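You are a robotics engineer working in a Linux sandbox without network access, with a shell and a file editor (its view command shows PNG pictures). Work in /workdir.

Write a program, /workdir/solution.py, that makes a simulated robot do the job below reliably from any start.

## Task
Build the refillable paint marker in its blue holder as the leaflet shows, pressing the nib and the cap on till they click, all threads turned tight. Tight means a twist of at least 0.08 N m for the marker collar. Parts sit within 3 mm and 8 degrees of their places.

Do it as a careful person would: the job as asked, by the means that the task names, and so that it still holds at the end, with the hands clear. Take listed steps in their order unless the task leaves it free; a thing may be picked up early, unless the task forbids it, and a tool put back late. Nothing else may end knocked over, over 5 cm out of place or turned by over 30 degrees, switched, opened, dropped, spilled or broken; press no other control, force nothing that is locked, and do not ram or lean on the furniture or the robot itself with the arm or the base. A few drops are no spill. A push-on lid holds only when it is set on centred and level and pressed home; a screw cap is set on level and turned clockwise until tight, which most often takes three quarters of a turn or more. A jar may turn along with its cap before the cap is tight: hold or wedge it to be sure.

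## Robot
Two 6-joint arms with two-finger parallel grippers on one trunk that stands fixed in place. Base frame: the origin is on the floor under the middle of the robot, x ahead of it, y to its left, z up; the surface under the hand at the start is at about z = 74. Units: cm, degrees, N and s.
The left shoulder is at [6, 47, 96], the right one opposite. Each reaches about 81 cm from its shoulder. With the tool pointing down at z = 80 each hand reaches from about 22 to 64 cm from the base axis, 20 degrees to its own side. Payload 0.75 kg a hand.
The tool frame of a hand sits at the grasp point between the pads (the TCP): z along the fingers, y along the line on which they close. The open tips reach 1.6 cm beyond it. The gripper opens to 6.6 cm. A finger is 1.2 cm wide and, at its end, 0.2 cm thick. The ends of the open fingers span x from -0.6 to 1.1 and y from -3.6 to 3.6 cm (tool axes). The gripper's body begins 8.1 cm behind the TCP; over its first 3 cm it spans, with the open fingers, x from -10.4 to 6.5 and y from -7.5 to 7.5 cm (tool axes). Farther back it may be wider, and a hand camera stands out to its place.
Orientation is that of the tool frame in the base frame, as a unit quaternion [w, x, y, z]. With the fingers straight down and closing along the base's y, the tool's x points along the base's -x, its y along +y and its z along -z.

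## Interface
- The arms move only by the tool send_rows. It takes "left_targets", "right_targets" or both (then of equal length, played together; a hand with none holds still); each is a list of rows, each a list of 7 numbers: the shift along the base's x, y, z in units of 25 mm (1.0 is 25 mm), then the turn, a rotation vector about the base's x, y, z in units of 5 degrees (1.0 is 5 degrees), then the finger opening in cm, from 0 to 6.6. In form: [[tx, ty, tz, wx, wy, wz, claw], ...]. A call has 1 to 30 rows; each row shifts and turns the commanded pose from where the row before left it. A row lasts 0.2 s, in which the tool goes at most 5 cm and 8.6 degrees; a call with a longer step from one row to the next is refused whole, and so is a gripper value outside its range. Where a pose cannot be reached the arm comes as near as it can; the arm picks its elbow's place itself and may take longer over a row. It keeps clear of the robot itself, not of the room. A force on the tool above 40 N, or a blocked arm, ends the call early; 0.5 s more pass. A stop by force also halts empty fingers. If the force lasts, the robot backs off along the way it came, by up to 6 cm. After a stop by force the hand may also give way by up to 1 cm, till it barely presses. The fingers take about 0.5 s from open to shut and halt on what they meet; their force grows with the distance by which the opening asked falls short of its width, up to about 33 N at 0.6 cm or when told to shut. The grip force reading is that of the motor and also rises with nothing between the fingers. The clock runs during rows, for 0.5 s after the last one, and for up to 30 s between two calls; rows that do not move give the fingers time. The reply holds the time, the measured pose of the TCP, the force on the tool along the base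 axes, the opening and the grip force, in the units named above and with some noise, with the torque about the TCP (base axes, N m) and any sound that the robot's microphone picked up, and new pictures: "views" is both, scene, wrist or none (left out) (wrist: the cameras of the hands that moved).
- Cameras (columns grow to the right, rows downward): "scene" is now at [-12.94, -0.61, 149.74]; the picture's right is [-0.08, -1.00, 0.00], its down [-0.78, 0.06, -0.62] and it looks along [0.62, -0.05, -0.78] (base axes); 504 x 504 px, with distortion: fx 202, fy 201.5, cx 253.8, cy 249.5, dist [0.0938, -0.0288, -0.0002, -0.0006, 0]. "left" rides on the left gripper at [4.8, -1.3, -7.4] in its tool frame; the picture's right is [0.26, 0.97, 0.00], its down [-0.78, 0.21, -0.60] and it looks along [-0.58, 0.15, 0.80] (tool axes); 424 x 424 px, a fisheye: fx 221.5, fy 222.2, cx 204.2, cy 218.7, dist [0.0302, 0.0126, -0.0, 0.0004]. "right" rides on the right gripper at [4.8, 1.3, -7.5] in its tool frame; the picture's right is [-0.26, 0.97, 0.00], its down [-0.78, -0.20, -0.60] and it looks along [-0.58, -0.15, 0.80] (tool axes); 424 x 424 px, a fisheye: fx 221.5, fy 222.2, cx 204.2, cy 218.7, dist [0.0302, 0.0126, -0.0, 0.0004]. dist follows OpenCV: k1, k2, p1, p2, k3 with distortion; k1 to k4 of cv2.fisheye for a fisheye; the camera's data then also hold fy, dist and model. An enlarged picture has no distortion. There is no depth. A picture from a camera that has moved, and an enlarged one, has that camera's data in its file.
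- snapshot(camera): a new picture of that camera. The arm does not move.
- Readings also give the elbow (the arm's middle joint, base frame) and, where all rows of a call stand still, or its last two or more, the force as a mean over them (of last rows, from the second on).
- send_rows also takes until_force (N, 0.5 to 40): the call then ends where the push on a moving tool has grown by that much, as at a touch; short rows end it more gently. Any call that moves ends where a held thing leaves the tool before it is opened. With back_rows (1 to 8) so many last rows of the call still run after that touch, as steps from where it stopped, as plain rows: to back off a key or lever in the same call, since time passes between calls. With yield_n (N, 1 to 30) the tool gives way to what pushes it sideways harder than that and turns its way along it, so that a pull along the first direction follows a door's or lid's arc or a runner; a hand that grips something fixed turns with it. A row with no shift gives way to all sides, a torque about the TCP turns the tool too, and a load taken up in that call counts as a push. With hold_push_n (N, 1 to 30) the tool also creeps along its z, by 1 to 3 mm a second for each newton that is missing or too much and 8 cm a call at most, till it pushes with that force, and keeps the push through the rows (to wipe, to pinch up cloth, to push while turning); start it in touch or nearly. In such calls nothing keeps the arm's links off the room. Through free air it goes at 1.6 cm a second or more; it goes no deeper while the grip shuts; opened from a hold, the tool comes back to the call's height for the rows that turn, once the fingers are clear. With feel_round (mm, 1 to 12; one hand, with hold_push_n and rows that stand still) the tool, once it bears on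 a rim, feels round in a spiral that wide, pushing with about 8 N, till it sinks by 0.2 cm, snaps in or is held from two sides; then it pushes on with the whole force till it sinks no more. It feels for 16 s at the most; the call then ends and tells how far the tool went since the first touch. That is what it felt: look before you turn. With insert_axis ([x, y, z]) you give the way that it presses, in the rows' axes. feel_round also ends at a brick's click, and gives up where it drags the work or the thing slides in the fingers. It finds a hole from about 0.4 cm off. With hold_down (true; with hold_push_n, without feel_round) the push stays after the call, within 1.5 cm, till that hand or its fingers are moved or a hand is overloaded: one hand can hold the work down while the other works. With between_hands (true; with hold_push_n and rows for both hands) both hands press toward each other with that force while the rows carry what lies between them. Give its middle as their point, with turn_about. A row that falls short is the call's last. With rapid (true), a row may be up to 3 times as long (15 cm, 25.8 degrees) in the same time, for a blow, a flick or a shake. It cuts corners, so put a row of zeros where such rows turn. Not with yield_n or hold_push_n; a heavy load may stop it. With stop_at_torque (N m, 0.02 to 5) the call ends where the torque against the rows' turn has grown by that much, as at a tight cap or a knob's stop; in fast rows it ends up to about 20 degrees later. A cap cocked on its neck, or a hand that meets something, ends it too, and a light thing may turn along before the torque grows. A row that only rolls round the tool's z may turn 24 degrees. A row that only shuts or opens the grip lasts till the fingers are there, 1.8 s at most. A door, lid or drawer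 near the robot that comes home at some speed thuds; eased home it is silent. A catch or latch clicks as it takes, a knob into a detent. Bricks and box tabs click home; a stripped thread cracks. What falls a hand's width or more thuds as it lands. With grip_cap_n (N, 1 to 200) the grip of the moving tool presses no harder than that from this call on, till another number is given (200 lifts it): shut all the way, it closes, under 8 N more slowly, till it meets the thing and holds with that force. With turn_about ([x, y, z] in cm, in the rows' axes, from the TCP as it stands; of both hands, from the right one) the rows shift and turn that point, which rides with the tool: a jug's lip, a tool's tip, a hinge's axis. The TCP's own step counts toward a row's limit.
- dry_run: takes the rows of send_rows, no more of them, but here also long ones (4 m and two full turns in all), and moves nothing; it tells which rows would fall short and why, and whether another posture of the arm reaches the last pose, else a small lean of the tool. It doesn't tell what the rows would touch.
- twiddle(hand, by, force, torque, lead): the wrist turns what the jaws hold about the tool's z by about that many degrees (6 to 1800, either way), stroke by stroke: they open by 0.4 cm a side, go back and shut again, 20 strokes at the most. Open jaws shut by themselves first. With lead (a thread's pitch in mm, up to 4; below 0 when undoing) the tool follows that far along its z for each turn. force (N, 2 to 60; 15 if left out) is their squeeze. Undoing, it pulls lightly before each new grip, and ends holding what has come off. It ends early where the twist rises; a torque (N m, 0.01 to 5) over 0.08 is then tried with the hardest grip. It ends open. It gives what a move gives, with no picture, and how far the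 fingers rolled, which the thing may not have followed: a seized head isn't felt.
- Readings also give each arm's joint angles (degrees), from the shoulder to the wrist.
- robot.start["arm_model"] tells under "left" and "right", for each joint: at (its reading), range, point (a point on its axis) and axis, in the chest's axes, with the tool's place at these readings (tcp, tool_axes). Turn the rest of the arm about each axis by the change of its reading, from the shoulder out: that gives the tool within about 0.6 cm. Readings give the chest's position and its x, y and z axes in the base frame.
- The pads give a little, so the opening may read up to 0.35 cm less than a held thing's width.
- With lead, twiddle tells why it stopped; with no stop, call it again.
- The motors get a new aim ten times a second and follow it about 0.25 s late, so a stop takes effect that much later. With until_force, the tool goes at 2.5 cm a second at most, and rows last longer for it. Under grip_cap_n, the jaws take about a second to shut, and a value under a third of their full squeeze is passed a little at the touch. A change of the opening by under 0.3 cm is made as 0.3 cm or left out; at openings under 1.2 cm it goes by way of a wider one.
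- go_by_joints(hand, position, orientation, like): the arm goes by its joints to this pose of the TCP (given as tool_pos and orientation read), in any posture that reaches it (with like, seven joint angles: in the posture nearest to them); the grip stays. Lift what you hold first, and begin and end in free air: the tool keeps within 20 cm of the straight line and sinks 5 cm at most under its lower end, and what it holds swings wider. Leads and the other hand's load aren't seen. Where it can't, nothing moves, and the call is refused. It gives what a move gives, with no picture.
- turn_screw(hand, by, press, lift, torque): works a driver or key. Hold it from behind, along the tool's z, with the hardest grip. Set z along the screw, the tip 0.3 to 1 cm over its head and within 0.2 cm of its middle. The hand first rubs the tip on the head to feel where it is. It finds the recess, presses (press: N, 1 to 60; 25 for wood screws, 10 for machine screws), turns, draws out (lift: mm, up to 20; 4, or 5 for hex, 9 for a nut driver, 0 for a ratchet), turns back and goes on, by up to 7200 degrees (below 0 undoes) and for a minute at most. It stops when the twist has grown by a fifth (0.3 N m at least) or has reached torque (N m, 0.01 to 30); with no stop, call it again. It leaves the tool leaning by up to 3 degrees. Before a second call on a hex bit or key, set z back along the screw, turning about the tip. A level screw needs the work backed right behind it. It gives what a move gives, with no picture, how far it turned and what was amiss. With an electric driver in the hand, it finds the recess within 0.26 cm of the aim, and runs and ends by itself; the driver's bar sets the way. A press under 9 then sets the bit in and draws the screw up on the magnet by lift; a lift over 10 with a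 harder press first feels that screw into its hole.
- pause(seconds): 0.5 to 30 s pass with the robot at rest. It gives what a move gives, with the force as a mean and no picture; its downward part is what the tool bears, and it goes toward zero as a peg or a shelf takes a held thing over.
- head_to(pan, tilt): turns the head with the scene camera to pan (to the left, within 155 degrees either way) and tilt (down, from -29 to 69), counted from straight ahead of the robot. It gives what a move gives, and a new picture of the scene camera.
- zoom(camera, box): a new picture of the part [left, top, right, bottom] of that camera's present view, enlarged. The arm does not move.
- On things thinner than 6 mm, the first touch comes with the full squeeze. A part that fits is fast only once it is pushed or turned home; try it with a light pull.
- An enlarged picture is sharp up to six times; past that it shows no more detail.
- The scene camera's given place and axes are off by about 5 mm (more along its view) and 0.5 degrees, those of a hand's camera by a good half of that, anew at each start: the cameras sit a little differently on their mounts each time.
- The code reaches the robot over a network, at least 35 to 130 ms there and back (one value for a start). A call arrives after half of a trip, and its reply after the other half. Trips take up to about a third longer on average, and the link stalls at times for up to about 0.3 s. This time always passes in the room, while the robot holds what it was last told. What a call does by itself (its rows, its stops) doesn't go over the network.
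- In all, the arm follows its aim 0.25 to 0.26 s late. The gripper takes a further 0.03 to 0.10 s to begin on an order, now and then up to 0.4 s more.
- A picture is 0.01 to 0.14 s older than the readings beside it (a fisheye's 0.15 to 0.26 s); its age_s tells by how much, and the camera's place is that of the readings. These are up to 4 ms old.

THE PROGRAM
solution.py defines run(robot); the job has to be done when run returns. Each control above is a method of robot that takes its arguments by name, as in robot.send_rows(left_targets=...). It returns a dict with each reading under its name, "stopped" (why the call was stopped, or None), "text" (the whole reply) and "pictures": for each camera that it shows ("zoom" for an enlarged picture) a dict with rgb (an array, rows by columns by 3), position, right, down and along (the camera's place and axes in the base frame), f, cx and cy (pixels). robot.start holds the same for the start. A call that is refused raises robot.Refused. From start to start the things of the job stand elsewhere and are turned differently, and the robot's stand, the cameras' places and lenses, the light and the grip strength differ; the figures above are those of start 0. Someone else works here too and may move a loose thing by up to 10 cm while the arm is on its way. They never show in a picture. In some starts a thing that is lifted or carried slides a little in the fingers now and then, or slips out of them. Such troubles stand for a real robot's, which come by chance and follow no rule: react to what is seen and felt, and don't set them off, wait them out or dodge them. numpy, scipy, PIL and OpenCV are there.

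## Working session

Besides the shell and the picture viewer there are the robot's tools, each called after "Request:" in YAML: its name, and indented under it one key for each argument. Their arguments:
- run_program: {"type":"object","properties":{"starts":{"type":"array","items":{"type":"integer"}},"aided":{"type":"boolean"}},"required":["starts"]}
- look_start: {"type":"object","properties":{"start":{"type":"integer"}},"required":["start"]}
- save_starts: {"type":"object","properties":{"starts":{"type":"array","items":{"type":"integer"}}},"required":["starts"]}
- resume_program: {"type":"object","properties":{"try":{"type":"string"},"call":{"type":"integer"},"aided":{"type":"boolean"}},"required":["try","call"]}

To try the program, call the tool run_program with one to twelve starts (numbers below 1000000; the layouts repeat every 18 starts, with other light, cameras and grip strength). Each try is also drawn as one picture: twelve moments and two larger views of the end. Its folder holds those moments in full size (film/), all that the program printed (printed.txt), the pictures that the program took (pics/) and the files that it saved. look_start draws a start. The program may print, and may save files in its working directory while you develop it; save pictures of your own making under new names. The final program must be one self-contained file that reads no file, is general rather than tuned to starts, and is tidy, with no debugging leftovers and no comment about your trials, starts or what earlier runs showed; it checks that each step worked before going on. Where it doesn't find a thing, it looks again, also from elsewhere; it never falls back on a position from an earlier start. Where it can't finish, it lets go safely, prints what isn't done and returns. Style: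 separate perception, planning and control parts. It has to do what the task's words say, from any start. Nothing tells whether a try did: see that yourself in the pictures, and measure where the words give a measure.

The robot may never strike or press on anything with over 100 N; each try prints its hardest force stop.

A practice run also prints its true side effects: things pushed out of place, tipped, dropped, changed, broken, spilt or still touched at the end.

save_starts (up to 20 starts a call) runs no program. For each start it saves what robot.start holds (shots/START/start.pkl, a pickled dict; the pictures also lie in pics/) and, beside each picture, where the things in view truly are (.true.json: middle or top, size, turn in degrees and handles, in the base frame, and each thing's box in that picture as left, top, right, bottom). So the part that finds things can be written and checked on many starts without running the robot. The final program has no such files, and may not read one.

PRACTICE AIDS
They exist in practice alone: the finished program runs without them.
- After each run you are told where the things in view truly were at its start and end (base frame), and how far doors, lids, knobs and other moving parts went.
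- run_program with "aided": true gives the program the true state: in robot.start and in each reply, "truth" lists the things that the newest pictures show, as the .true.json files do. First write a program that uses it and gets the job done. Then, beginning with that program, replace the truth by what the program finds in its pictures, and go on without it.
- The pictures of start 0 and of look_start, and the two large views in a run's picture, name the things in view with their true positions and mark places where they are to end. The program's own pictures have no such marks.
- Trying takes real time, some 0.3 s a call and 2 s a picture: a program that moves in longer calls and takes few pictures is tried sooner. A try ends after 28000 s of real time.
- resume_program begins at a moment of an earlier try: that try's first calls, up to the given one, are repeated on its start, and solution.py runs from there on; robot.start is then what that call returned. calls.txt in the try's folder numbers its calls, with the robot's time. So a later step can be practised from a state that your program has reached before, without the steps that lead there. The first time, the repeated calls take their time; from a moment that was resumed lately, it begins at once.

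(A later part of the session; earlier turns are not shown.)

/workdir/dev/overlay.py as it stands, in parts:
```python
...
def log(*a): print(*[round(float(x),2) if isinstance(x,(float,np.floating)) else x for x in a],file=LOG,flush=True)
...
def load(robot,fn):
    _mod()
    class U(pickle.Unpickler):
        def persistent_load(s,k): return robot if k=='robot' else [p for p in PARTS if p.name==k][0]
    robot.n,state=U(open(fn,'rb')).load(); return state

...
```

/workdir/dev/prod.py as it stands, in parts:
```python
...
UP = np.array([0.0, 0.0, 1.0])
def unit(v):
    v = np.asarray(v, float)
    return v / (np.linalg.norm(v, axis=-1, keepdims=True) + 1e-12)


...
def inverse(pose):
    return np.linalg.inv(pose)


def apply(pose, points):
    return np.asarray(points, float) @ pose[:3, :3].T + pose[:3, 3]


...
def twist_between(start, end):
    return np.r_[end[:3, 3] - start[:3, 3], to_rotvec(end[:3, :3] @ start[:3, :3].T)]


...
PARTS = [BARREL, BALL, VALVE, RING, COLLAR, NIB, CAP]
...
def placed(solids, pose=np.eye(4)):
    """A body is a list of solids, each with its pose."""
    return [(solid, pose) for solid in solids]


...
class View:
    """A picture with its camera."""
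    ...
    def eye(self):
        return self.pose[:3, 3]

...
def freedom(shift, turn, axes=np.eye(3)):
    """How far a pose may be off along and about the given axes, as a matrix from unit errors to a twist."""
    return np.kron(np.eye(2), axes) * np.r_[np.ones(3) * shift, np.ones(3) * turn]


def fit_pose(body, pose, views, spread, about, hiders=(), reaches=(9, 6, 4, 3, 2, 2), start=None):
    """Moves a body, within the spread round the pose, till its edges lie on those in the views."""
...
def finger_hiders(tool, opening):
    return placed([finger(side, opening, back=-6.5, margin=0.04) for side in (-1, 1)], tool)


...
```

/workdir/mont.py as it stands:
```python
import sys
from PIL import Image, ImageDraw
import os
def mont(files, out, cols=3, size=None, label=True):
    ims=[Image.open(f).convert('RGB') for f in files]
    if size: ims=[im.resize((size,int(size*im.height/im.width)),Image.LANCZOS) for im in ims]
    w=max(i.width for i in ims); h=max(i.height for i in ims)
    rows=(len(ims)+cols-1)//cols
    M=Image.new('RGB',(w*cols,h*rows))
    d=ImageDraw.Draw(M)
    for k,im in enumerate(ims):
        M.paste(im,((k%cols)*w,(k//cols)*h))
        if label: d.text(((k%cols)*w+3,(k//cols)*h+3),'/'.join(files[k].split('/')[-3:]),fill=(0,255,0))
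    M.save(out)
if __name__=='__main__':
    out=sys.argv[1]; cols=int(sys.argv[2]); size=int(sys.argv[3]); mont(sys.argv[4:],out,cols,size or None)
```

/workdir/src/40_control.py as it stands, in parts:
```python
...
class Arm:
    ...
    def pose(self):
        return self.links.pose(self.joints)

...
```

```bash
cd /workdir; cd runs/023_start2 && grep -vE "found|^loc|^marker|^holder|at grasp|width|^saved|  press" log.txt | cut -c1-190
```

```text
board 0.86 [44.88 -2.39 74.55]
LEG barrel left 4.78 lean 50.0 None
  ways [(0.03, 0.05), (0.02, 0.03)]
  gap 1.77 [0.03 0.06 0.12 1.38 1.74 0.49]
loose barrel 0.05 [-0.52 -0.1   1.91] [ 0.01  1.   -0.05] above floor 1.77
SETBACK barrel the barrel is not in sight
LEG barrel left 5.1 lean 50.0 None
  ways [(0.72, 0.61), (0.4, 0.38)]
  gap 0.13 [0.01 0.01 0.04 0.57 0.4  0.14]
loose barrel 0.61 [ 0.09 -0.18  0.07] [-1.    0.   -0.01] above floor 0.06
held barrel 0.73 2.53 [ 0.04  0.08 -0.1  -0.47  1.36  0.16] [0.02 0.06 0.02 0.66 0.3  1.3 ]
  enter [ 0.08 -0.06  4.31] -> [-0.03  0.06  3.23] IN [-3.2, 2.1, 1.5]
  down [-0.03  0.03  2.65] [1.5, -0.7, 1.5]
  down [0.02 0.01 2.01] [1.2, -0.1, 1.6]
  down [ 0.04 -0.02  1.79] [-3.6, 4.2, 0.9]
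held barrel 0.65 2.53 [-0.11 -0.    0.09  0.4  -1.73  0.24] [0.01 0.03 0.01 0.39 0.19 1.87]
  down seen [ 0.03 -0.16  1.81]
fitted barrel 0.65 [ 0.02 -0.11  1.68] 0.87 truth ([44.5, -2.5, 81.7], -90.0, 0)
DONE barrel 44
LEG ball left 1.2 lean 20.0 None
  ways [(1.0, 0.99)]
  gap 0.18 [ 0.    0.02  0.03  2.45  2.46 10.  ]
loose ball 0.99 [ 0.02 -0.03 -0.  ] [-0.01  0.01  1.  ] above floor 0.0
held ball 0.67 1.07 [-0.17  0.06  0.11  0.01  0.18 -0.01] [0.05 0.05 0.06 4.3  3.63 3.  ]
  ball at [-0.06  0.04 11.34]
ball truth ([44.6, -2.6, 77.8], 127.0, 36)
DONE ball 75
LEG valve left 0.81 lean 29.9 None
  ways [(1.11, 0.95)]
  gap 0.15 [ 0.01  0.01  0.02  0.15  0.13 10.  ]
loose valve 0.95 [-0.1   0.07  0.08] [-0.    0.01  1.  ] above floor 0.08
held valve 0.77 1.9 [ 0.02 -0.08 -0.11  1.44 -0.44 -0.77] [0.03 0.03 0.03 0.39 0.46 3.  ]
  enter [-0.01 -0.06 11.3 ] -> [-0.1  -0.01 10.72] IN [-0.7, 2.0, 1.9]
  down [-0.13 -0.02 10.14] [0.5, -0.7, 0.9]
  down [-0.13 -0.01  9.72] [1.6, -0.9, 3.6]
held valve 0.77 1.9 [ 0.01 -0.    0.    0.08  0.07 -0.05] [0.02 0.02 0.02 0.3  0.35 3.  ]
  down seen [-0.13 -0.01  9.72]
fitted valve 0.89 [-0.03 -0.    9.45] 1.81 truth ([44.5, -2.6, 86.5], 70.0, 0)
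DONE valve 105
LEG foam ring left 0.92 lean 29.87 None
  ways [(1.08, 0.95)]
  gap -0.03 [ 0.    0.01  0.01  0.22  0.23 10.  ]
loose foam ring 0.95 [-0.08 -0.03 -0.01] [-0.  0.  1.] above floor -0.02
held foam ring 0.65 1.33 [ 0.08  0.08  0.19 -0.27 -0.74  0.13] [0.06 0.05 0.05 0.65 0.66 3.  ]
  enter [ 0.05 -0.01 13.66] -> [ 0.12 -0.01 13.08] RIM [-2.6, 3.9, 3.3]
held foam ring 0.68 1.33 [-0.1   0.02  0.15  0.11 -2.75 -0.05] [0.05 0.04 0.04 0.53 0.56 2.99]
  enter [ 0.05 -0.06 13.76] -> [-0.02 -0.03 12.99] IN [-4.1, 5.4, 2.4]
  down [ 0.03 -0.07 12.98] [4.2, -6.1, -0.6]
held foam ring 0.64 1.33 [-0.07  0.01  0.08  0.08 -2.71 -0.03] [0.02 0.02 0.02 0.24 0.29 2.99]
  down seen [ 0.09 -0.13 12.94]
held foam ring 0.7 1.33 [-0.02  0.01  0.04  0.05  0.19 -0.02] [0.04 0.04 0.04 0.51 0.57 3.  ]
  enter [ 0.02 -0.04 13.79] -> [-0.01  0.02 12.93] IN [-1.2, 1.6, 1.3]
  down [ 0.02 -0.02 12.73] [7.4, -9.0, 0.5]
  down [ 0.05 -0.04 12.73] [3.6, -5.3, 2.6]
held foam ring 0.59 1.33 [ -0.16  -0.02  -0.     0.72 -13.99   0.2 ] [0.02 0.02 0.02 0.57 0.59 2.72]
  down seen [ 0.13 -0.17 12.8 ]
  # 148 send_rows None |  {'heard': 'thud'}
fitted foam ring 0.06 [-0.02 -0.02 12.13] 0.37 truth ([41.7, 0.6, 77.2], -114.0, 180)
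SETBACK foam ring the foam ring is not on the marker
LEG foam ring left 1.73 lean 30.0 None
  ways [(1.05, 0.93)]
  gap -0.01 [ 0.01  0.01  0.01  0.21  0.22 10.  ]
loose foam ring 0.93 [-0.08  0.   -0.  ] [-0.  0.  1.] above floor -0.01
held foam ring 0.68 1.38 [-0.07  0.04  0.06  0.31  0.34 -0.19] [0.05 0.04 0.04 0.71 0.69 3.  ]
  enter [ 0.07 -0.03 13.66] -> [ 0.03 -0.05 13.03] IN [0.1, -0.4, 1.4]
  down [ 0.03 -0.05 12.44] [-0.6, -0.2, 0.8]
held foam ring 0.85 1.38 [-0.26  0.06  0.46  0.19 -2.5  -0.08] [0.03 0.03 0.02 0.26 0.25 2.99]
  down seen [ 0.37 -0.36 12.18]
fitted foam ring 0.9 [ 0.07 -0.   12.28] 0.25 truth ([44.5, -2.5, 87.9], -90.0, 180)
DONE foam ring 181
LEG collar right 10.5 lean 100.0 (array([30.97,  2.56, 75.95]), array([0.87, 0.5 , 0.  ]))
  ways [(0.74, 0.54), (0.35, 0.3)]
  gap 0.44 [0.01 0.   0.02 2.98 0.34 0.24]
loose collar 0.54 [-0.09  0.16  0.19] [ 0.99  0.1  -0.06] above floor 0.22
held collar 0.57 2.68 [-0.01  0.01 -0.09  0.01 -1.02  0.07] [0.01 0.   0.01 2.61 1.48 0.14]
  set down [-0.    0.04  0.19  0.16 -0.07 -0.01] [-2.0, -3.9, 6.1]
LEG collar left 3.81 lean 50.0 None
  ways [(0.94, 0.77), (0.43, 0.43)]
  gap 0.08 [0.01 0.01 0.02 2.62 1.5  0.46]
loose collar 0.77 [ 0.07  0.22 -0.2 ] [ 0.86  0.48 -0.14] above floor 0.04
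LEG collar left 4.16 lean 60.0 None
  ways [(0.98, 0.78), (0.33, 0.33)]
  gap 0.1 [0.01 0.01 0.02 2.62 1.5  0.46]
loose collar 0.78 [ 0.02 -0.02  0.01] [ 0.86  0.48 -0.14] above floor 0.05
held collar 0.85 2.68 [-0.02  0.01 -0.06  0.75 -0.99 -1.13] [0.02 0.05 0.01 0.87 0.47 3.  ]
  enter [ 0.06  0.   12.78] -> [-0.    0.08 11.93] IN [-2.7, 1.6, 1.5]
  down [ 0.    0.05 11.32] [-1.5, 0.9, 1.1]
held collar 0.72 2.68 [ 0.04 -0.03 -0.06  0.15  0.99 -0.27] [0.01 0.02 0.   0.31 0.14 3.  ]
  down seen [ 0.    0.13 11.31]
fitted collar 0.73 [-0.    0.04 10.99] 0.16 truth ([44.5, -2.5, 88.5], -26.0, 0)
CLASP collar right 20.0 120.0
fitted collar 0.72 [ 0.01 -0.01 11.07] 0.3 truth ([44.5, -2.5, 88.5], -26.0, 0)
  stroke False 120.41
fitted collar 0.72 [ 0.02 -0.03 10.98] 0.28 truth ([44.5, -2.5, 88.4], -146.0, 0)
  stroke False 120.16
fitted collar 0.73 [ 0.01 -0.03 10.88] 0.29 truth ([44.5, -2.5, 88.3], 94.0, 0)
  stroke False 119.99
fitted collar 0.75 [ 0.01 -0.03 10.79] 0.19 truth ([44.5, -2.5, 88.2], -26.0, 0)
  stroke False 120.3
fitted collar 0.72 [ 0.02 -0.03 10.69] 0.31 truth ([44.5, -2.5, 88.1], -146.0, 0)
  stroke False 120.32
fitted collar 0.73 [ 0.01 -0.02 10.58] 0.22 truth ([44.5, -2.5, 88.0], 94.0, 0)
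  stroke False 120.37
fitted collar 0.74 [ 0.02 -0.02 10.48] 0.32 truth ([44.5, -2.5, 87.9], -25.0, 0)
  stroke False 120.35
fitted collar 0.73 [ 0.02 -0.02 10.37] 0.24 truth ([44.5, -2.5, 87.8], -145.0, 0)
  stroke False 120.27
fitted collar 0.72 [ 0.02 -0.01 10.26] 0.29 truth ([44.5, -2.5, 87.7], 96.0, 0)
  stroke False 120.24
fitted collar 0.71 [ 0.02 -0.   10.15] 0.27 truth ([44.5, -2.5, 87.6], -21.0, 0)
  # 311 send_rows stopped in row 3 (right hand): the torque grew by the amount asked; the commanded pose is now the measured one |  {'stopped in row 3 (right hand)': 'the torque grew by the 
  stroke True 10.69
fitted collar 0.71 [ 0.01 -0.01 10.16] 0.16 truth ([44.5, -2.5, 87.6], -30.0, 0)
  # 319 send_rows stopped in row 3 (right hand): the torque grew by the amount asked; the commanded pose is now the measured one |  {'stopped in row 3 (right hand)': 'the torque grew by the 
  stroke True 6.63
fitted collar 0.72 [ 0.01 -0.   10.14] 0.2 truth ([44.5, -2.5, 87.6], -28.0, 0)
DONE collar 323
LEG nib right 1.17 lean 19.57 None
  ways [(1.09, 0.88)]
  gap 0.15 [ 0.02  0.02  0.04  0.22  0.24 10.  ]
loose nib 0.88 [0.03 0.1  0.08] [0. 0. 1.] above floor 0.07
held nib 0.56 0.73 [-0.16  0.06  0.12 -0.53 -1.98  0.09] [0.11 0.08 0.13 1.69 1.55 2.99]
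  enter [ 0.01  0.04 15.08] -> [-0.11 -0.13 13.94] IN [-4.2, -5.5, -1.0]
  down [-0.09 -0.06 13.39] [7.3, 7.6, 2.1]
held nib 0.88 0.73 [-0.05 -0.03  0.06  0.19 -0.81 -0.05] [0.07 0.05 0.1  2.17 2.94 3.  ]
  down seen [-0.03 -0.03 13.35]
fitted nib 0.92 [-0.01 -0.01 13.47] 0.06 truth ([44.5, -2.5, 90.3], -45.0, 0)
CLASP nib right 20.0 0.0
fitted nib 0.9 [-0.01 -0.01 13.48] 0.19 truth ([44.5, -2.5, 90.3], -45.0, 0)
  # 360 send_rows None |  {'heard': 'snap'}
fitted nib 0.9 [-0.    0.   13.36] 0.09 truth ([44.5, -2.5, 90.2], -45.0, 0)
DONE nib 364
LEG cap right 7.42 lean 80.0 (array([ 29.38, -17.88,  76.04]), array([ 0.5 , -0.87,  0.  ]))
  ways [(1.28, 0.91), (0.93, 0.68)]
  gap 0.24 [0.01 0.01 0.02 2.68 1.41 0.11]
loose cap 0.91 [-0.11  0.19  0.11] [ 0.89 -0.46 -0.01] above floor 0.12
held cap 0.93 2.84 [ 0.08 -0.   -0.11  0.04 -0.33 -0.2 ] [0.   0.   0.01 1.52 2.6  0.11]
  set down [ 0.07 -0.02  0.19  0.03  0.03  0.07] [-4.9, -7.3, 14.3]
LEG cap right 2.22 lean 40.0 None
  ways [(1.16, 0.87), (0.7, 0.59)]
  gap 0.19 [0.   0.   0.01 1.52 2.59 0.1 ]
loose cap 0.87 [-0.19 -0.09 -0.07] [ 0.5  -0.86  0.01] above floor 0.09
held cap 0.86 2.86 [ 0.01  0.   -0.09  0.03 -1.73 -0.02] [0.01 0.02 0.01 0.23 0.2  3.  ]
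  enter [ 0.    0.03 13.7 ] -> [-0.09  0.05 12.89] IN [-1.8, -2.1, 0.7]
  down [-0.08  0.04 12.29] [2.0, -0.3, 2.5]
held cap 0.81 2.86 [ 0.01  0.   -0.02 -0.01  0.14  0.01] [0.01 0.01 0.   0.12 0.1  3.  ]
  down seen [-0.09  0.02 12.3 ]
fitted cap 0.91 [-0.01 -0.03 11.88] 0.18 truth ([44.5, -2.5, 89.8], -96.0, 0)
CLASP cap right 20.0 0.0
fitted cap 0.85 [-0.05 -0.04 12.  ] 0.33 truth ([44.5, -2.5, 89.8], -96.0, 0)
  # 418 send_rows None |  {'heard': 'snap'}
fitted cap 0.83 [-0.05 -0.03 11.87] 0.31 truth ([44.5, -2.5, 89.7], -96.0, 0)
DONE cap 422
END ['barrel', 'ball', 'valve', 'foam ring', 'collar', 'nib', 'cap'] 424 1224
```

```bash
cd /workdir && cat > brief.sh <<'E'
#!/bin/bash
# brief.sh rundir : the main events
for d in "$@"; do echo "== $d"; grep -E "^LEG|SETBACK|enter|^held|down seen|^CLASP|  #|stroke True|set down|^END|^board|ball at|^fitted (barrel|valve|foam|nib|cap)|^loose" $d/log.txt | grep -v "torque grew" | sed -E 's/ \[[^]]*\]$//; s/  +/ /g; s/array//g' | cut -c1-130; done
E
chmod +x brief.sh; ./brief.sh runs/023_start0 runs/023_start3 | grep -v "^loose"; grep -E "found" runs/023_start2/log.txt | head -22 | cut -c1-120
```

```text
== runs/023_start0
board 0.84
LEG barrel right 2.09 lean 30.13 None
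held barrel 0.72 2.55 [ 0.09 0.03 -0.12 -0.53 0.64 -0.15]
 enter [0.1 0.15 4.33] -> [-0.12 -0.08 3.35] IN
held barrel 0.64 2.55 [-0.09 -0.02 0.03 0.37 -1.32 0.06]
 down seen
fitted barrel 0.63 [ 0.01 -0.02 1.69] 0.62 truth ([44.5, -7.5, 81.7], 30.0, 0)
LEG ball right 0.5 lean 20.0 None
held ball 0.9 1.05 [-0. -0. -0.15 -0.01 -1.21 0. ]
 ball at
LEG valve left 1.68 lean 29.67 None
held valve 0.88 1.89 [ 0.05 -0.06 -0.06 1.42 0.32 -0.85]
 enter [ 0.09 -0.12 12.02] -> [ 0.02 0.1 10.58] IN
held valve 0.77 1.89 [-0.02 0.01 -0.03 -0.21 -0.68 0.1 ]
 down seen
fitted valve 0.98 [-0. 0.01 9.43] 1.3 truth ([44.5, -7.5, 86.5], 37.0, 0)
LEG foam ring right 0.64 lean 11.03 None
held foam ring 0.65 1.26 [-0.02 -0.03 -0.12 -0.78 0.85 0.2 ]
 enter [ 0.06 0.05 13.53] -> [ 0.05 0.06 13.28] RIM
held foam ring 0.62 1.26 [-0.01 0. 0.01 -0.48 -0.04 0.1 ]
 enter [ 0.05 0.08 13.82] -> [ 0.05 0.15 13.26] RIM
held foam ring 0.64 1.26 [ 0. 0.01 -0.01 -0.23 -0.13 0.05]
 enter [ 0.02 0.04 13.62] -> [-0.06 0.07 13.11] RIM
held foam ring 0.64 1.26 [-0.01 -0. 0.02 -0.15 0.06 0.03]
 enter [ 0.04 0.09 13.93] -> [-0.01 0.03 12.86] IN
held foam ring 0.9 1.26 [-0.42 -0.09 0.62 1.06 -5.56 0.2 ]
 down seen
fitted foam ring 0.9 [ 0.06 0.05 12.34] 0.22 truth ([44.5, -7.5, 87.9], -108.0, 0)
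LEG collar right 0.72 lean 9.98 None
held collar 0.79 2.67 [ 0.01 0.01 -0.06 -0.81 0.31 0.16]
 enter [ 0.09 0.05 12.89] -> [-0.06 -0.04 11.71] IN
held collar 0.73 2.67 [ 0.01 -0. -0. 0.08 -0.04 -0.01]
 down seen
CLASP collar right 10.0 120.0
 stroke True 11.51
 stroke True 4.83
LEG nib right 0.61 lean 10.66 None
held nib 0.5 0.72 [-0.03 0.01 0.07 -0.42 -0.92 0.06]
 enter [ 0.03 0.02 15.05] -> [-0.02 0.02 14.01] IN
held nib 0.58 0.72 [ 0.2 -0.06 -0.17 0.7 2.86 -0.44]
 down seen
fitted nib 0.95 [-0.01 0.01 13.51] 0.11 truth ([44.5, -7.5, 90.3], 166.0, 0)
CLASP nib right 10.0 0.0
fitted nib 0.91 [-0.02 0. 13.53] 0.12 truth ([44.5, -7.5, 90.3], 166.0, 0)
 # 322 send_rows None | {'heard': 'snap'}
fitted nib 0.94 [-0.01 -0. 13.39] 0.14 truth ([44.4, -7.5, 90.2], 167.0, 0)
LEG cap right 0.6 lean 9.87 None
held cap 0.86 2.85 [ 0.01 -0. -0.03 0.12 -0.13 -0.02]
 enter [ 0.07 0.09 14.21] -> [ 0.13 0.15 13.42] RIM
held cap 0.84 2.85 [ 0. 0. 0. -0.01 0.02 0. ]
 enter [ 0.04 0.01 13.73] -> [-0.01 0.01 13. ] IN
held cap 0.85 2.85 [ 0. 0.01 -0. -0.07 0. 0.01]
 down seen
fitted cap 0.8 [-0.06 -0.02 12.04] 0.25 truth ([44.4, -7.5, 89.8], 125.0, 0)
CLASP cap right 10.0 0.0
fitted cap 0.81 [-0.06 -0.02 12.04] 0.21 truth ([44.4, -7.5, 89.8], 125.0, 0)
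 # 374 send_rows None | {'heard': 'snap'}
fitted cap 0.83 [-0.04 -0.02 11.91] 0.26 truth ([44.5, -7.5, 89.7], 125.0, 0)
END ['barrel', 'ball', 'valve', 'foam ring', 'collar', 'nib', 'cap'] 380 1009
== runs/023_start3
board 0.81
LEG barrel right 1.33 lean 20.18 None
held barrel 0.69 2.57 [-0.03 0.03 -0.11 -0.39 -0.55 -0.42]
 enter [0.25 0.2 4.96] -> [0.19 0.16 3.95] RIM
held barrel 0.67 2.57 [ 0.04 -0.02 -0.02 0.2 0.33 -0.08]
 enter [0.1 0.1 4.44] -> [0.19 0.13 3.88] RIM
held barrel 0.65 2.57 [-0.01 -0.02 0. 0.02 -0.07 -0.31]
 enter [0.11 0.15 4.53] -> [-0.14 -0.16 3.13] IN
held barrel 0.64 2.57 [-0.07 0.08 0.11 -0.76 -0.82 -0.06]
 down seen
fitted barrel 0.63 [-0.02 0.04 1.75] 0.59 truth ([49.5, -2.5, 81.7], 91.0, 0)
LEG ball right 0.57 lean 30.0 None
held ball 0.69 1.08 [-0.15 -0.05 0.03 0.03 0.25 -0.02]
 ball at
LEG valve left 1.64 lean 29.54 None
held valve 0.88 1.89 [ 0.02 -0.03 -0.16 0.59 0.11 -0.34]
 enter [ 0.05 -0. 11.49] -> [ 0.01 0.03 10.6 ] IN
held valve 0.7 1.89 [-0.02 -0. 0.02 0.05 -0.36 -0.03]
 down seen
held valve 0.85 1.89 [ 0.03 0. -0.03 -0.02 0.36 0.01]
 enter [ 0.06 -0.06 11.55] -> [-0.1 0.11 10.38] IN
held valve 0.84 1.89 [-0.01 0. 0.01 -0.04 -0.29 0.02]
 down seen
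fitted valve 0.96 [-0.07 0.01 9.42] 1.23 truth ([49.4, -2.5, 86.5], -74.0, 0)
LEG foam ring left 1.03 lean 30.87 None
held foam ring 0.52 1.12 [ 0.15 0.07 -0.07 0.37 0.13 -0.23]
 enter [-0.05 0.05 13.13] -> [-0.1 0.1 13.06] IN
held foam ring 0.87 1.36 [ 0.04 -0.05 -0.07 -0.4 0.06 0.25]
 down seen
fitted foam ring 0.88 [ 0.02 -0.02 12.25] 0.39 truth ([49.5, -2.5, 87.9], -117.0, 0)
LEG collar right 0.65 lean 30.29 None
held collar 0.81 2.64 [-0.26 0.01 -0.3 -0.95 -0.54 0.52]
 enter [ 0.05 -0. 12.52] -> [-0.05 -0.11 11.71] IN
held collar 0.73 2.64 [ 0.01 0.01 -0. -0.07 -0.13 0.04]
 down seen
CLASP collar right 30.0 90.0
 stroke True 20.87
 stroke True 4.22
LEG nib right 0.82 lean 30.71 None
held nib 0.58 0.71 [-0.01 0.09 -0.01 -1.15 1.42 0.84]
 enter [ 0.02 0.09 15.22] -> [-0.05 0.05 14.02] IN
held nib 0.62 0.71 [-0.09 -0.04 0.11 0.29 -0.3 -0.17]
 down seen
fitted nib 0.96 [ 0. -0.01 13.51] 0.12 truth ([49.5, -2.5, 90.3], -18.0, 0)
CLASP nib right 30.0 0.0
fitted nib 0.96 [ 0. -0.01 13.52] 0.17 truth ([49.5, -2.5, 90.3], -18.0, 0)
 # 356 send_rows None | {'heard': 'snap'}
fitted nib 0.91 [-0.01 -0. 13.37] 0.11 truth ([49.5, -2.5, 90.2], -19.0, 0)
LEG cap right 0.78 lean 30.01 None
held cap 0.92 2.91 [ 0.07 0.04 -0.12 -0.6 0.08 0.35]
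 enter [ 0.04 0.04 13.9 ] -> [ 0.01 -0.11 12.61] IN
held cap 0.84 2.91 [ 0.01 -0. -0.01 0. 0.24 -0. ]
 down seen
fitted cap 0.84 [-0. -0.05 11.92] 0.51 truth ([49.5, -2.5, 89.8], -15.0, 0)
CLASP cap right 30.0 0.0
fitted cap 0.82 [-0.02 -0.05 11.94] 0.43 truth ([49.5, -2.5, 89.8], -15.0, 0)
 # 402 send_rows None | {'heard': 'snap'}
fitted cap 0.81 [-0.03 -0.02 11.78] 0.51 truth ([49.5, -2.5, 89.7], -15.0, 0)
END ['barrel', 'ball', 'valve', 'foam ring', 'collar', 'nib', 'cap'] 408 1101
  found cap 0.42 (array([ 56.16, -26.26,  74.84]), array([ 0.89, -0.45, -0.01]))
  found barrel 0.26 (array([38.65, 29.16, 74.75]), array([-0.04,  1.  , -0.05]))
  found foam ring 0.47 (array([34.01, -0.24, 75.  ]), array([0., 0., 1.]))
  found valve 0.62 (array([46.22,  7.94, 76.55]), array([-0.01, -0.  ,  1.  ]))
  found collar 0.27 (array([55.45, -6.71, 74.74]), array([ 0.99,  0.12, -0.01]))
  found nib 0.43 (array([ 39.27, -26.42,  74.99]), array([-0.01, -0.  ,  1.  ]))
  found ball 0.48 (array([32.96, 11.68, 76.15]), array([0., 0., 1.]))
  found barrel 0.18 None
  found cap 0.44 (array([ 56.16, -26.26,  74.84]), array([ 0.89, -0.45, -0.01]))
  found barrel 0.36 (array([46.62, 32.24, 74.75]), array([-1.  ,  0.01, -0.01]))
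  found foam ring 0.44 (array([34.02, -0.24, 75.  ]), array([0.01, 0.  , 1.  ]))
  found valve 0.64 (array([46.23,  7.93, 76.55]), array([-0.01, -0.  ,  1.  ]))
  found collar 0.29 (array([55.44, -6.71, 74.74]), array([ 0.99,  0.11, -0.01]))
  found nib 0.4 (array([ 39.26, -26.42,  74.99]), array([-0.,  0.,  1.]))
  found ball 0.51 (array([32.96, 11.68, 76.15]), array([0., 0., 1.]))
  found cap 0.45 (array([ 56.16, -26.25,  74.85]), array([ 0.89, -0.45, -0.01]))
  found foam ring 0.46 (array([34.02, -0.24, 75.  ]), array([0.01, 0.  , 1.  ]))
  found valve 0.67 (array([46.23,  7.93, 76.55]), array([-0.01, -0.  ,  1.  ]))
  found collar 0.29 (array([55.45, -6.7 , 74.74]), array([ 1.  ,  0.1 , -0.01]))
  found nib 0.42 (array([ 39.26, -26.43,  74.99]), array([-0.  ,  0.01,  1.  ]))
  found ball 0.49 (array([32.96, 11.68, 76.15]), array([0., 0., 1.]))
  found cap 0.46 (array([ 56.16, -26.25,  74.85]), array([ 0.89, -0.45, -0.01]))
```

```bash
cd /workdir/runs/023_start2 && ls d*.jpg | head -30 | tr '\n' ' '; python3 ../../mont.py /tmp/m.jpg 4 400 d001* d002* $(ls d*hover_foam* d*down_foam* | sort | head -7) ../023_start0/d*bore* d*bore* ../023_start3/d*bore*
```

```text
d001_survey.jpg d002_loose_barrel.jpg d003_survey.jpg d004_loose_barrel.jpg d005_hover_barrel.jpg d006_down_barrel.jpg d007_fitted_barrel.jpg d008_survey.jpg d009_loose_ball.jpg d010_hover_ball.jpg d011_bore.jpg d012_survey.jpg d013_loose_valve.jpg d014_hover_valve.jpg d015_down_valve.jpg d016_fitted_valve.jpg d017_survey.jpg d018_loose_foam_ring.jpg d019_hover_foam_ring.jpg d020_hover_foam_ring.jpg d021_down_foam_ring.jpg d022_hover_foam_ring.jpg d023_down_foam_ring.jpg d024_fitted_foam_ring.jpg d025_survey.jpg d026_loose_foam_ring.jpg d027_hover_foam_ring.jpg d028_down_foam_ring.jpg d029_fitted_foam_ring.jpg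 d030_survey.jpg 
```

View /tmp/m.jpg

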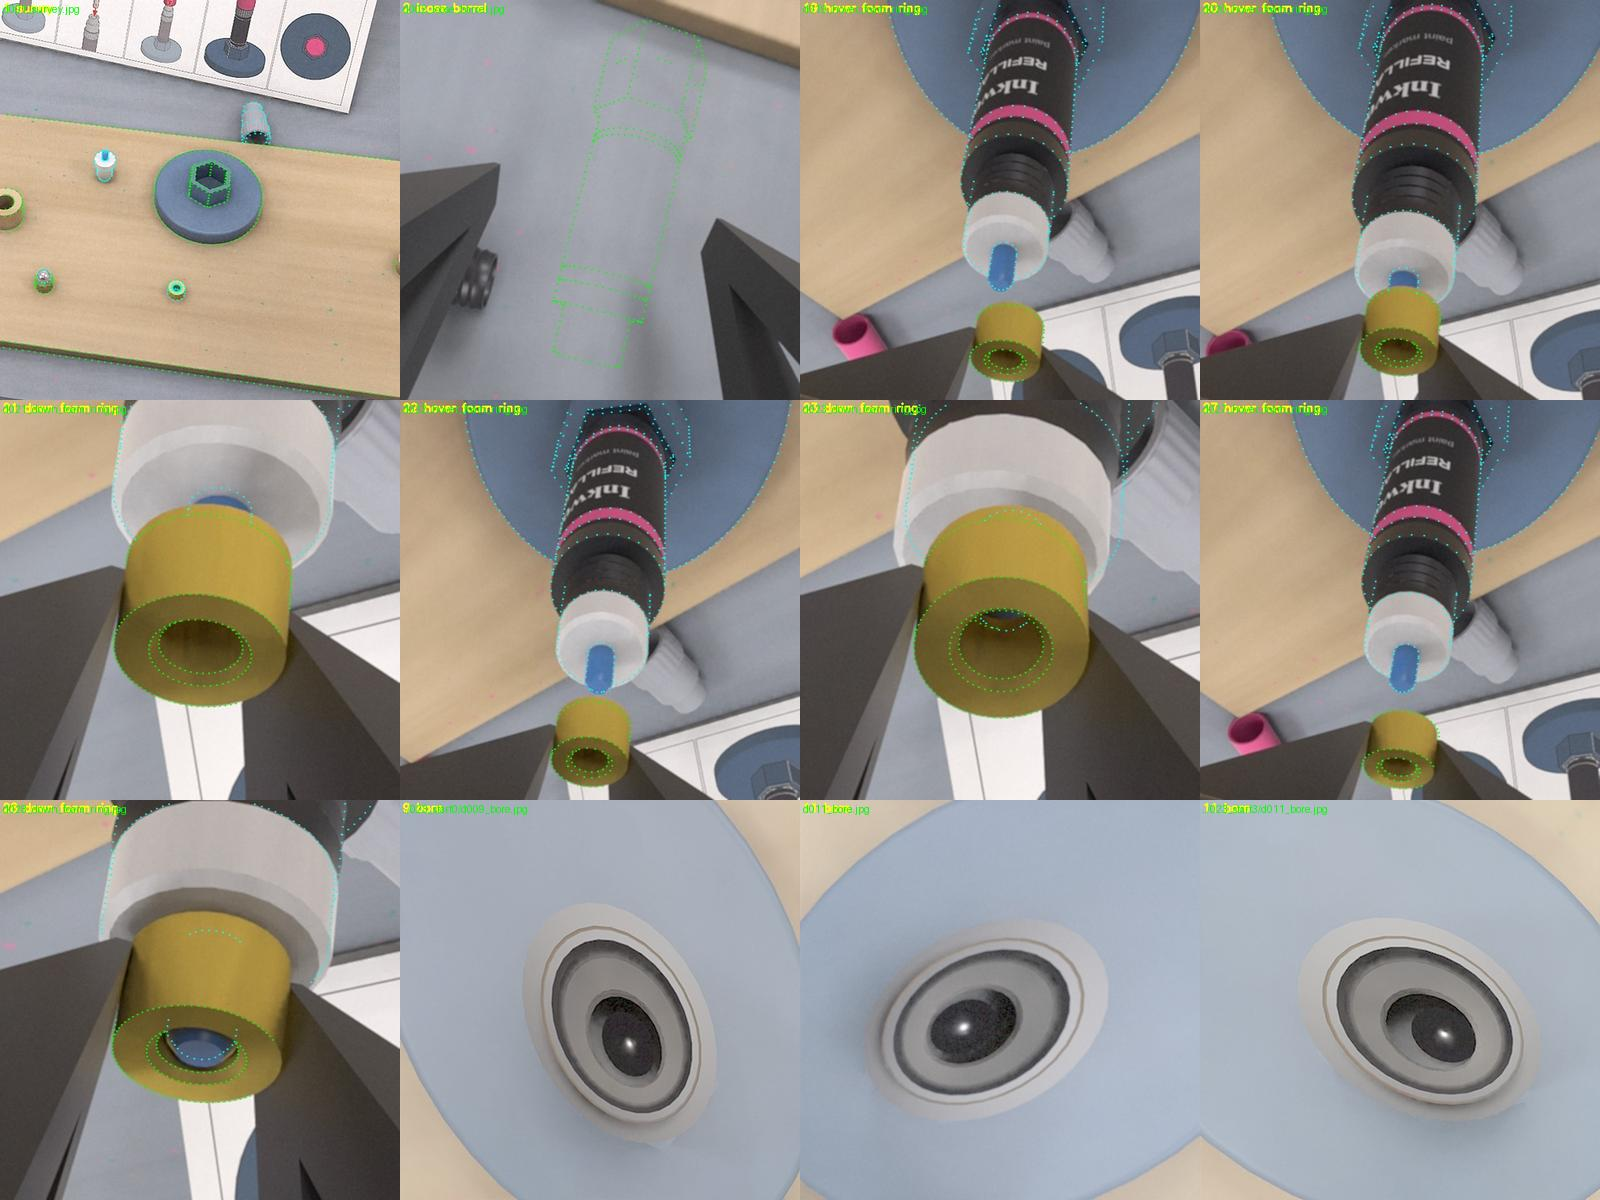

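```bash
cd /workdir && cat dev/off.py; cat >> dev/off.py <<'E'
def undump(fn):
    class U(pickle.Unpickler):
        def persistent_load(s,k): return [p for p in PARTS if p.name==k][0]
        def find_class(s,m,n): return globals()[n] if n in('Scene','Solid','Block','Fit') else super().find_class(m,n)
    v,more=U(open(fn,'rb')).load(); view=View.__new__(View); view.__dict__.update(v)
    smooth=cv2.GaussianBlur(view.rgb.astype(np.float32),(0,0),1.0); view.slopes=[cv2.Sobel(smooth,cv2.CV_32F,1-k,k,scale=0.125) for k in (0,1)]
    return (view,*more)
E
cat > tmp/g.py <<'E'
exec(open('/workdir/dev/off.py').read())
import glob
for fn in sorted(glob.glob('/workdir/runs/023*/v*held_'+sys.argv[1]+'*.pkl')):
    view,tool,part,hold,width,hid=undump(fn); pose=tool@hold
    hiders=finger_hiders(tool,width)+hid; grip=apply(pose,UP*part.grips[0][0]); across=tool[:3,1]
    front=unit(np.cross(across,pose[:3,2])); spread=freedom([.25,.06,.25],[1.5,6,3],np.c_[front,across,np.cross(front,across)])
    a=unit(hold[1,:3]*[1,1,0]); b=np.cross(UP,a); line=f'{fn[18:40]:24s} w{width} '
    for sy,sx in eval(sys.argv[2]):
        M=np.eye(4); M[:3,:3]+=(sy-1)*np.outer(a,a)+(sx-1)*np.outer(b,b)
        f=fit_pose(placed(part.solids,M),pose,[view],spread,grip,hiders); t=twist_between(hold,inverse(tool)@f.pose)
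        line+=f'| {f.match:.2f} {t[0]:+.2f} {t[2]:+.2f} {t[4]:+3.0f} '
    print(line)
E
export OMP_NUM_THREADS=1; cd tmp; python3 g.py foam "[(1,1),(.95,1),(.92,1),(.88,1),(.92,1.04),(.95,.95)]";  python3 g.py nib "[(1,1),(.95,1),(.9,1),(.85,1),(.9,1.05),(.92,.92)]"
```

```text
import os; os.chdir('/workdir/tmp')
exec(open('/workdir/dev/prod.py').read()); exec(open('/workdir/dev/overlay.py').read())
import json,glob
def loadpic(fn):
    fn=fn.replace('.png','').replace('.json','')
    d=json.load(open(fn+'.json')); d['rgb']=cv2.imread(fn+'.png')[...,::-1].copy(); return d
def montage(ims,cols=3,fn='/workdir/tmp/m.png'):
    h=max(i.shape[0] for i in ims); w=max(i.shape[1] for i in ims)
    M=np.zeros((h*((len(ims)+cols-1)//cols),w*cols,3),np.uint8)
    for k,i in enumerate(ims): M[k//cols*h:k//cols*h+i.shape[0],k%cols*w:k%cols*w+i.shape[1]]=i
    cv2.imwrite(fn,M[...,::-1])
def true_pose(t,part):
    c=np.array(t['centre']); return c,t['tilt'],t['yaw']
def dataset():
    for fn in sorted(glob.glob('/workdir/runs/00[89]_start*/rec.pkl'),key=lambda f:int(f.split('start')[1].split('/')[0])):
        R=pickle.load(open(fn,'rb')); n=int(fn.split('start')[1].split('/')[0])
        yield n,{t['name'].split()[-1]:t for t in R[0][1]['truth']},[View(R[1][1]['pictures']['scene'])]+[View(r['pictures']['zoom']) for t,r in R[2:]]
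start0/v017_held_foam_   w1.26 | 0.64 -0.02 -0.12  +1 | 0.83 -0.03 -0.10  +1 | 0.86 +0.01 -0.17  +1 | 0.73 +0.06 -0.27  +1 | 0.88 -0.06 -0.04  +2 | 0.62 +0.07 -0.31  -1 
start0/v018_held_foam_   w1.26 | 0.62 -0.01 +0.01  -0 | 0.79 -0.00 +0.00  +0 | 0.83 +0.03 -0.06  +0 | 0.75 +0.07 -0.14  +0 | 0.85 -0.03 +0.08  +1 | 0.59 +0.10 -0.22  -2 
start0/v019_held_foam_   w1.26 | 0.64 +0.00 -0.01  -0 | 0.81 +0.00 -0.00  +0 | 0.85 +0.03 -0.06  +0 | 0.70 +0.08 -0.15  +0 | 0.83 -0.03 +0.08  +1 | 0.58 +0.09 -0.19  -2 
start0/v020_held_foam_   w1.26 | 0.64 -0.01 +0.02  +0 | 0.75 +0.01 -0.01  +0 | 0.84 +0.03 -0.05  +0 | 0.69 +0.08 -0.14  +1 | 0.85 -0.03 +0.08  +2 | 0.61 +0.10 -0.20  -1 
start0/v021_held_foam_   w1.26 | 0.51 +0.04 -0.06  -0 | 0.60 +0.04 -0.06  +0 | 0.86 +0.05 -0.08  +0 | 0.59 +0.09 -0.15  +1 | 0.80 -0.02 +0.06  +1 | 0.49 +0.16 -0.31  -1 
start2/v019_held_foam_   w1.33 | 0.20 +0.07 -0.12  +1 | 0.32 +0.18 -0.00  +9 | 0.38 +0.29 -0.21  +9 | 0.71 +0.36 -0.33  +1 | 0.87 +0.25 -0.11  +2 | 0.32 +0.18 -0.03  +7 
start2/v020_held_foam_   w1.33 | 0.68 -0.10 +0.15  -3 | 0.77 +0.09 -0.20  -1 | 0.85 +0.18 -0.38  -1 | 0.67 +0.22 -0.47  -1 | 0.82 +0.15 -0.29  +0 | 0.70 +0.06 -0.19  -3 
start2/v021_held_foam_   w1.33 | 0.64 -0.07 +0.08  -3 | 0.71 +0.15 -0.31  -1 | 0.89 +0.28 -0.56  +0 | 0.70 +0.48 -0.93  +2 | 0.73 +0.25 -0.48  +1 | 0.65 +0.11 -0.28  -3 
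start2/v022_held_foam_   w1.33 | 0.70 -0.02 +0.04  +0 | 0.75 +0.20 -0.35  +2 | 0.88 +0.32 -0.59  +3 | 0.67 +0.36 -0.66  +3 | 0.85 +0.28 -0.49  +4 | 0.72 +0.17 -0.34  -0 
start2/v023_held_foam_   w1.33 | 0.35 -0.07 +0.02  -8 | 0.68 +0.12 -0.47 -10 | 0.82 +0.23 -0.66  -9 | 0.23 +0.19 -0.30  +2 | 0.52 +0.14 -0.47  -7 | 0.37 +0.14 -0.38  -8 
start2/v027_held_foam_   w1.38 | 0.67 -0.07 +0.06  +0 | 0.84 -0.04 +0.01  +0 | 0.82 +0.01 -0.08  +0 | 0.68 +0.08 -0.22  +1 | 0.80 -0.03 -0.01  +1 | 0.81 -0.02 -0.06  -1 
start2/v028_held_foam_   w1.38 | 0.52 -0.04 +0.06  -1 | 0.84 +0.04 -0.09  -0 | 0.84 +0.10 -0.20  -0 | 0.72 +0.35 -0.63  +2 | 0.76 +0.15 -0.26  +2 | 0.71 -0.02 -0.01  -3 
start3/v021_held_foam_   w1.12 | 0.47 +0.15 -0.07  +0 | 0.58 +0.14 -0.05  +0 | 0.66 +0.14 -0.06  +0 | 0.78 +0.14 -0.06  +0 | 0.31 +0.13 -0.27  -4 | 0.51 +0.09 -0.00  -2 
start3/v022_held_foam_   w1.36 | 0.87 +0.04 -0.07  +0 | 0.70 +0.20 -0.36  +1 | 0.43 +0.07 -0.13  +0 | 0.35 +0.12 -0.22  +1 | 0.43 +0.09 -0.15  +1 | 0.69 +0.16 -0.32  -1 
start0/v042_held_nib.p   w0.72 | 0.46 -0.03 +0.07  -1 | 0.60 -0.05 +0.11  -1 | 0.86 -0.03 +0.08  -0 | 0.57 +0.02 -0.08  -1 | 0.83 -0.05 +0.08  -1 | 0.79 -0.02 +0.15  +1 
start0/v043_held_nib.p   w0.72 | 0.48 +0.05 +0.03  +2 | 0.60 +0.10 -0.02  +3 | 0.66 +0.04 -0.01  +1 | 0.63 +0.15 -0.03  +3 | 0.63 +0.04 +0.02  +1 | 0.59 -0.07 +0.03  -0 
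start2/v052_held_nib.p   w0.73 | 0.54 -0.17 +0.17  -3 | 0.86 -0.25 +0.29  -4 | 0.80 -0.16 +0.07  -3 | 0.59 -0.07 -0.05  +3 | 0.83 -0.17 +0.07  -3 | 0.84 -0.17 +0.21  -3 
start2/v053_held_nib.p   w0.73 | 0.88 -0.05 +0.06  -1 | 0.45 +0.19 -0.13  +5 | 0.30 +0.51 -0.23 +11 | 0.52 +0.34 -0.24  +8 | 0.28 +0.49 -0.23 +10 | 0.34 +0.43 -0.21 +11 
start3/v046_held_nib.p   w0.71 | 0.58 -0.01 -0.01  +1 | 0.60 -0.00 -0.04  +1 | 0.90 -0.02 +0.01  +1 | 0.89 +0.02 -0.16  -2 | 0.87 -0.04 +0.02  +1 | 0.87 -0.04 +0.04  +1 
start3/v047_held_nib.p   w0.71 | 0.60 -0.09 +0.12  -0 | 0.69 +0.18 -0.17  +3 | 0.84 -0.06 +0.06  -1 | 0.85 +0.25 -0.31  +1 | 0.83 -0.07 +0.08  -1 | 0.83 -0.18 +0.19  -2 
```

```bash
cd /workdir && export OMP_NUM_THREADS=1; cd tmp; python3 g.py foam "[(.93,1),(.93,1.02),(.93,1.04),(.91,1),(.91,1.02),(.91,1.04),(.91,1.06)]" | sed -n '1,5p;7,9p'; for p in cap valve collar barrel; do python3 g.py $p "[(1,1),(.99,1),(.98,1),(.97,1),(1.01,1.01),(1.02,1.02)]" | head -4; done
```

```text
start0/v017_held_foam_   w1.26 | 0.84 -0.01 -0.15  +1 | 0.87 -0.04 -0.08  +2 | 0.88 -0.07 -0.01  +2 | 0.85 +0.02 -0.20  +1 | 0.87 -0.01 -0.13  +2 | 0.84 -0.04 -0.07  +2 | 0.84 -0.07 -0.00  +3 
start0/v018_held_foam_   w1.26 | 0.83 +0.02 -0.04  +0 | 0.86 -0.01 +0.03  +1 | 0.84 -0.05 +0.10  +1 | 0.82 +0.04 -0.08  +0 | 0.84 +0.01 -0.02  +1 | 0.82 -0.02 +0.06  +1 | 0.78 -0.05 +0.12  +2 
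start0/v019_held_foam_   w1.26 | 0.85 +0.02 -0.04  +0 | 0.85 -0.01 +0.03  +1 | 0.83 -0.04 +0.10  +1 | 0.84 +0.05 -0.09  +0 | 0.84 +0.01 -0.02  +1 | 0.83 -0.02 +0.05  +1 | 0.80 -0.05 +0.11  +2 
start0/v020_held_foam_   w1.26 | 0.82 +0.02 -0.03  +0 | 0.84 -0.01 +0.04  +1 | 0.86 -0.05 +0.11  +1 | 0.85 +0.05 -0.08  +0 | 0.84 +0.02 -0.01  +1 | 0.81 -0.02 +0.06  +2 | 0.75 -0.05 +0.12  +2 
start0/v021_held_foam_   w1.26 | 0.83 +0.04 -0.06  +0 | 0.89 +0.01 +0.01  +1 | 0.89 -0.03 +0.08  +1 | 0.85 +0.07 -0.11  +0 | 0.82 +0.03 -0.04  +1 | 0.70 -0.00 +0.04  +2 | 0.58 -0.03 +0.10  +2 
start2/v020_held_foam_   w1.33 | 0.85 +0.16 -0.33  -1 | 0.85 +0.14 -0.29  -0 | 0.85 +0.13 -0.25  +0 | 0.85 +0.20 -0.42  -1 | 0.83 +0.18 -0.37  -0 | 0.77 +0.16 -0.32  +0 | 0.76 +0.14 -0.27  +1 
start2/v021_held_foam_   w1.33 | 0.88 +0.25 -0.51  +0 | 0.88 +0.24 -0.48  +1 | 0.86 +0.22 -0.43  +1 | 0.80 +0.30 -0.59  +0 | 0.72 +0.33 -0.63  +1 | 0.70 +0.35 -0.65  +2 | 0.69 +0.35 -0.65  +3 
start2/v022_held_foam_   w1.33 | 0.87 +0.30 -0.53  +3 | 0.87 +0.28 -0.50  +3 | 0.87 +0.27 -0.46  +4 | 0.88 +0.34 -0.62  +3 | 0.83 +0.32 -0.56  +4 | 0.78 +0.29 -0.51  +4 | 0.75 +0.27 -0.45  +5 
start0/v049_held_cap.p   w2.85 | 0.86 +0.01 -0.03  -0 | 0.83 +0.04 -0.07  +0 | 0.75 +0.11 -0.12  +0 | 0.71 +0.17 -0.17  +1 | 0.87 -0.02 +0.02  +0 | 0.83 -0.05 +0.08  +0 
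start0/v050_held_cap.p   w2.85 | 0.84 +0.00 +0.00  +0 | 0.81 +0.04 -0.04  +0 | 0.76 +0.11 -0.09  +1 | 0.74 +0.17 -0.14  +1 | 0.83 -0.03 +0.05  +0 | 0.82 -0.05 +0.11  +1 
start0/v051_held_cap.p   w2.85 | 0.85 +0.00 -0.00  +0 | 0.77 +0.05 -0.04  +0 | 0.76 +0.12 -0.09  +1 | 0.76 +0.18 -0.14  +1 | 0.85 -0.03 +0.05  +0 | 0.83 -0.05 +0.11  +1 
start2/v059_held_cap.p   w2.84 | 0.93 +0.08 -0.11  -0 | 0.89 +0.11 -0.20  +1 | 0.72 +0.15 -0.30  +2 | 0.63 +0.18 -0.39  +2 | 0.92 +0.06 -0.04  -1 | 0.80 +0.03 +0.04  -1 
start0/v012_held_valve   w1.89 | 0.88 +0.05 -0.06  +0 | 0.89 +0.07 -0.12  +0 | 0.83 +0.09 -0.17  -0 | 0.77 +0.10 -0.19  -0 | 0.84 +0.04 -0.00  +1 | 0.82 +0.02 +0.04  +1 
start0/v013_held_valve   w1.89 | 0.77 -0.02 -0.03  -1 | 0.76 +0.00 -0.06  -1 | 0.74 +0.05 -0.14  -0 | 0.64 +0.14 -0.26  +1 | 0.74 -0.04 +0.02  -0 | 0.71 -0.07 +0.08  -0 
start2/v014_held_valve   w1.9 | 0.77 +0.02 -0.11  -0 | 0.76 +0.03 -0.14  -1 | 0.74 +0.05 -0.18  -1 | 0.74 +0.06 -0.21  -1 | 0.77 +0.00 -0.07  -0 | 0.79 -0.01 -0.02  +0 
start2/v015_held_valve   w1.9 | 0.77 +0.01 +0.00  +0 | 0.77 +0.03 -0.04  +0 | 0.76 +0.10 -0.13  +1 | 0.69 +0.16 -0.22  +2 | 0.86 -0.05 +0.10  -0 | 0.85 -0.08 +0.15  -0 
start0/v025_held_colla   w2.67 | 0.79 +0.01 -0.06  +0 | 0.76 +0.01 -0.07  +0 | 0.65 +0.02 -0.08  +0 | 0.58 +0.02 -0.09  +0 | 0.78 -0.01 -0.02  +0 | 0.77 -0.04 +0.01  +1 
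start0/v026_held_colla   w2.67 | 0.73 +0.01 -0.00  -0 | 0.66 +0.01 -0.02  -0 | 0.59 +0.02 -0.03  -0 | 0.50 +0.01 -0.03  -0 | 0.73 -0.02 +0.03  +0 | 0.75 -0.04 +0.07  +0 
start2/v032_held_colla   w2.68 | 0.57 -0.01 -0.09  -1 | 0.62 +0.00 -0.12  -1 | 0.59 +0.02 -0.15  -1 | 0.54 +0.03 -0.18  -1 | 0.48 -0.03 -0.04  -1 | 0.44 -0.04 +0.00  -1 
start2/v035_held_colla   w2.68 | 0.85 -0.02 -0.06  -1 | 0.83 -0.01 -0.08  -1 | 0.83 +0.00 -0.10  -1 | 0.85 +0.01 -0.11  -1 | 0.85 -0.03 -0.05  -1 | 0.71 -0.01 -0.07  -1 
start0/v003_held_barre   w2.55 | 0.72 +0.09 -0.12  +1 | 0.69 +0.09 -0.16  +0 | 0.68 +0.14 -0.20  +0 | 0.67 +0.24 -0.26  +1 | 0.74 +0.08 -0.09  +1 | 0.74 +0.07 -0.04  +1 
start0/v004_held_barre   w2.55 | 0.64 -0.09 +0.03  -1 | 0.61 -0.11 -0.01  -2 | 0.55 -0.11 -0.01  -2 | 0.53 -0.12 +0.01  -2 | 0.60 -0.11 +0.06  -1 | 0.65 -0.04 +0.06  +0 
start2/v005_held_barre   w2.53 | 0.72 +0.04 -0.10  +1 | 0.76 +0.04 -0.11  +1 | 0.74 +0.05 -0.12  +1 | 0.73 +0.05 -0.12  +1 | 0.72 +0.03 -0.08  +1 | 0.73 +0.02 -0.07  +1 
start2/v006_held_barre   w2.53 | 0.65 -0.11 +0.09  -2 | 0.63 -0.11 +0.10  -2 | 0.53 -0.11 +0.09  -2 | 0.54 -0.12 +0.11  -2 | 0.69 -0.12 +0.11  -2 | 0.65 -0.14 +0.14  -2 
```

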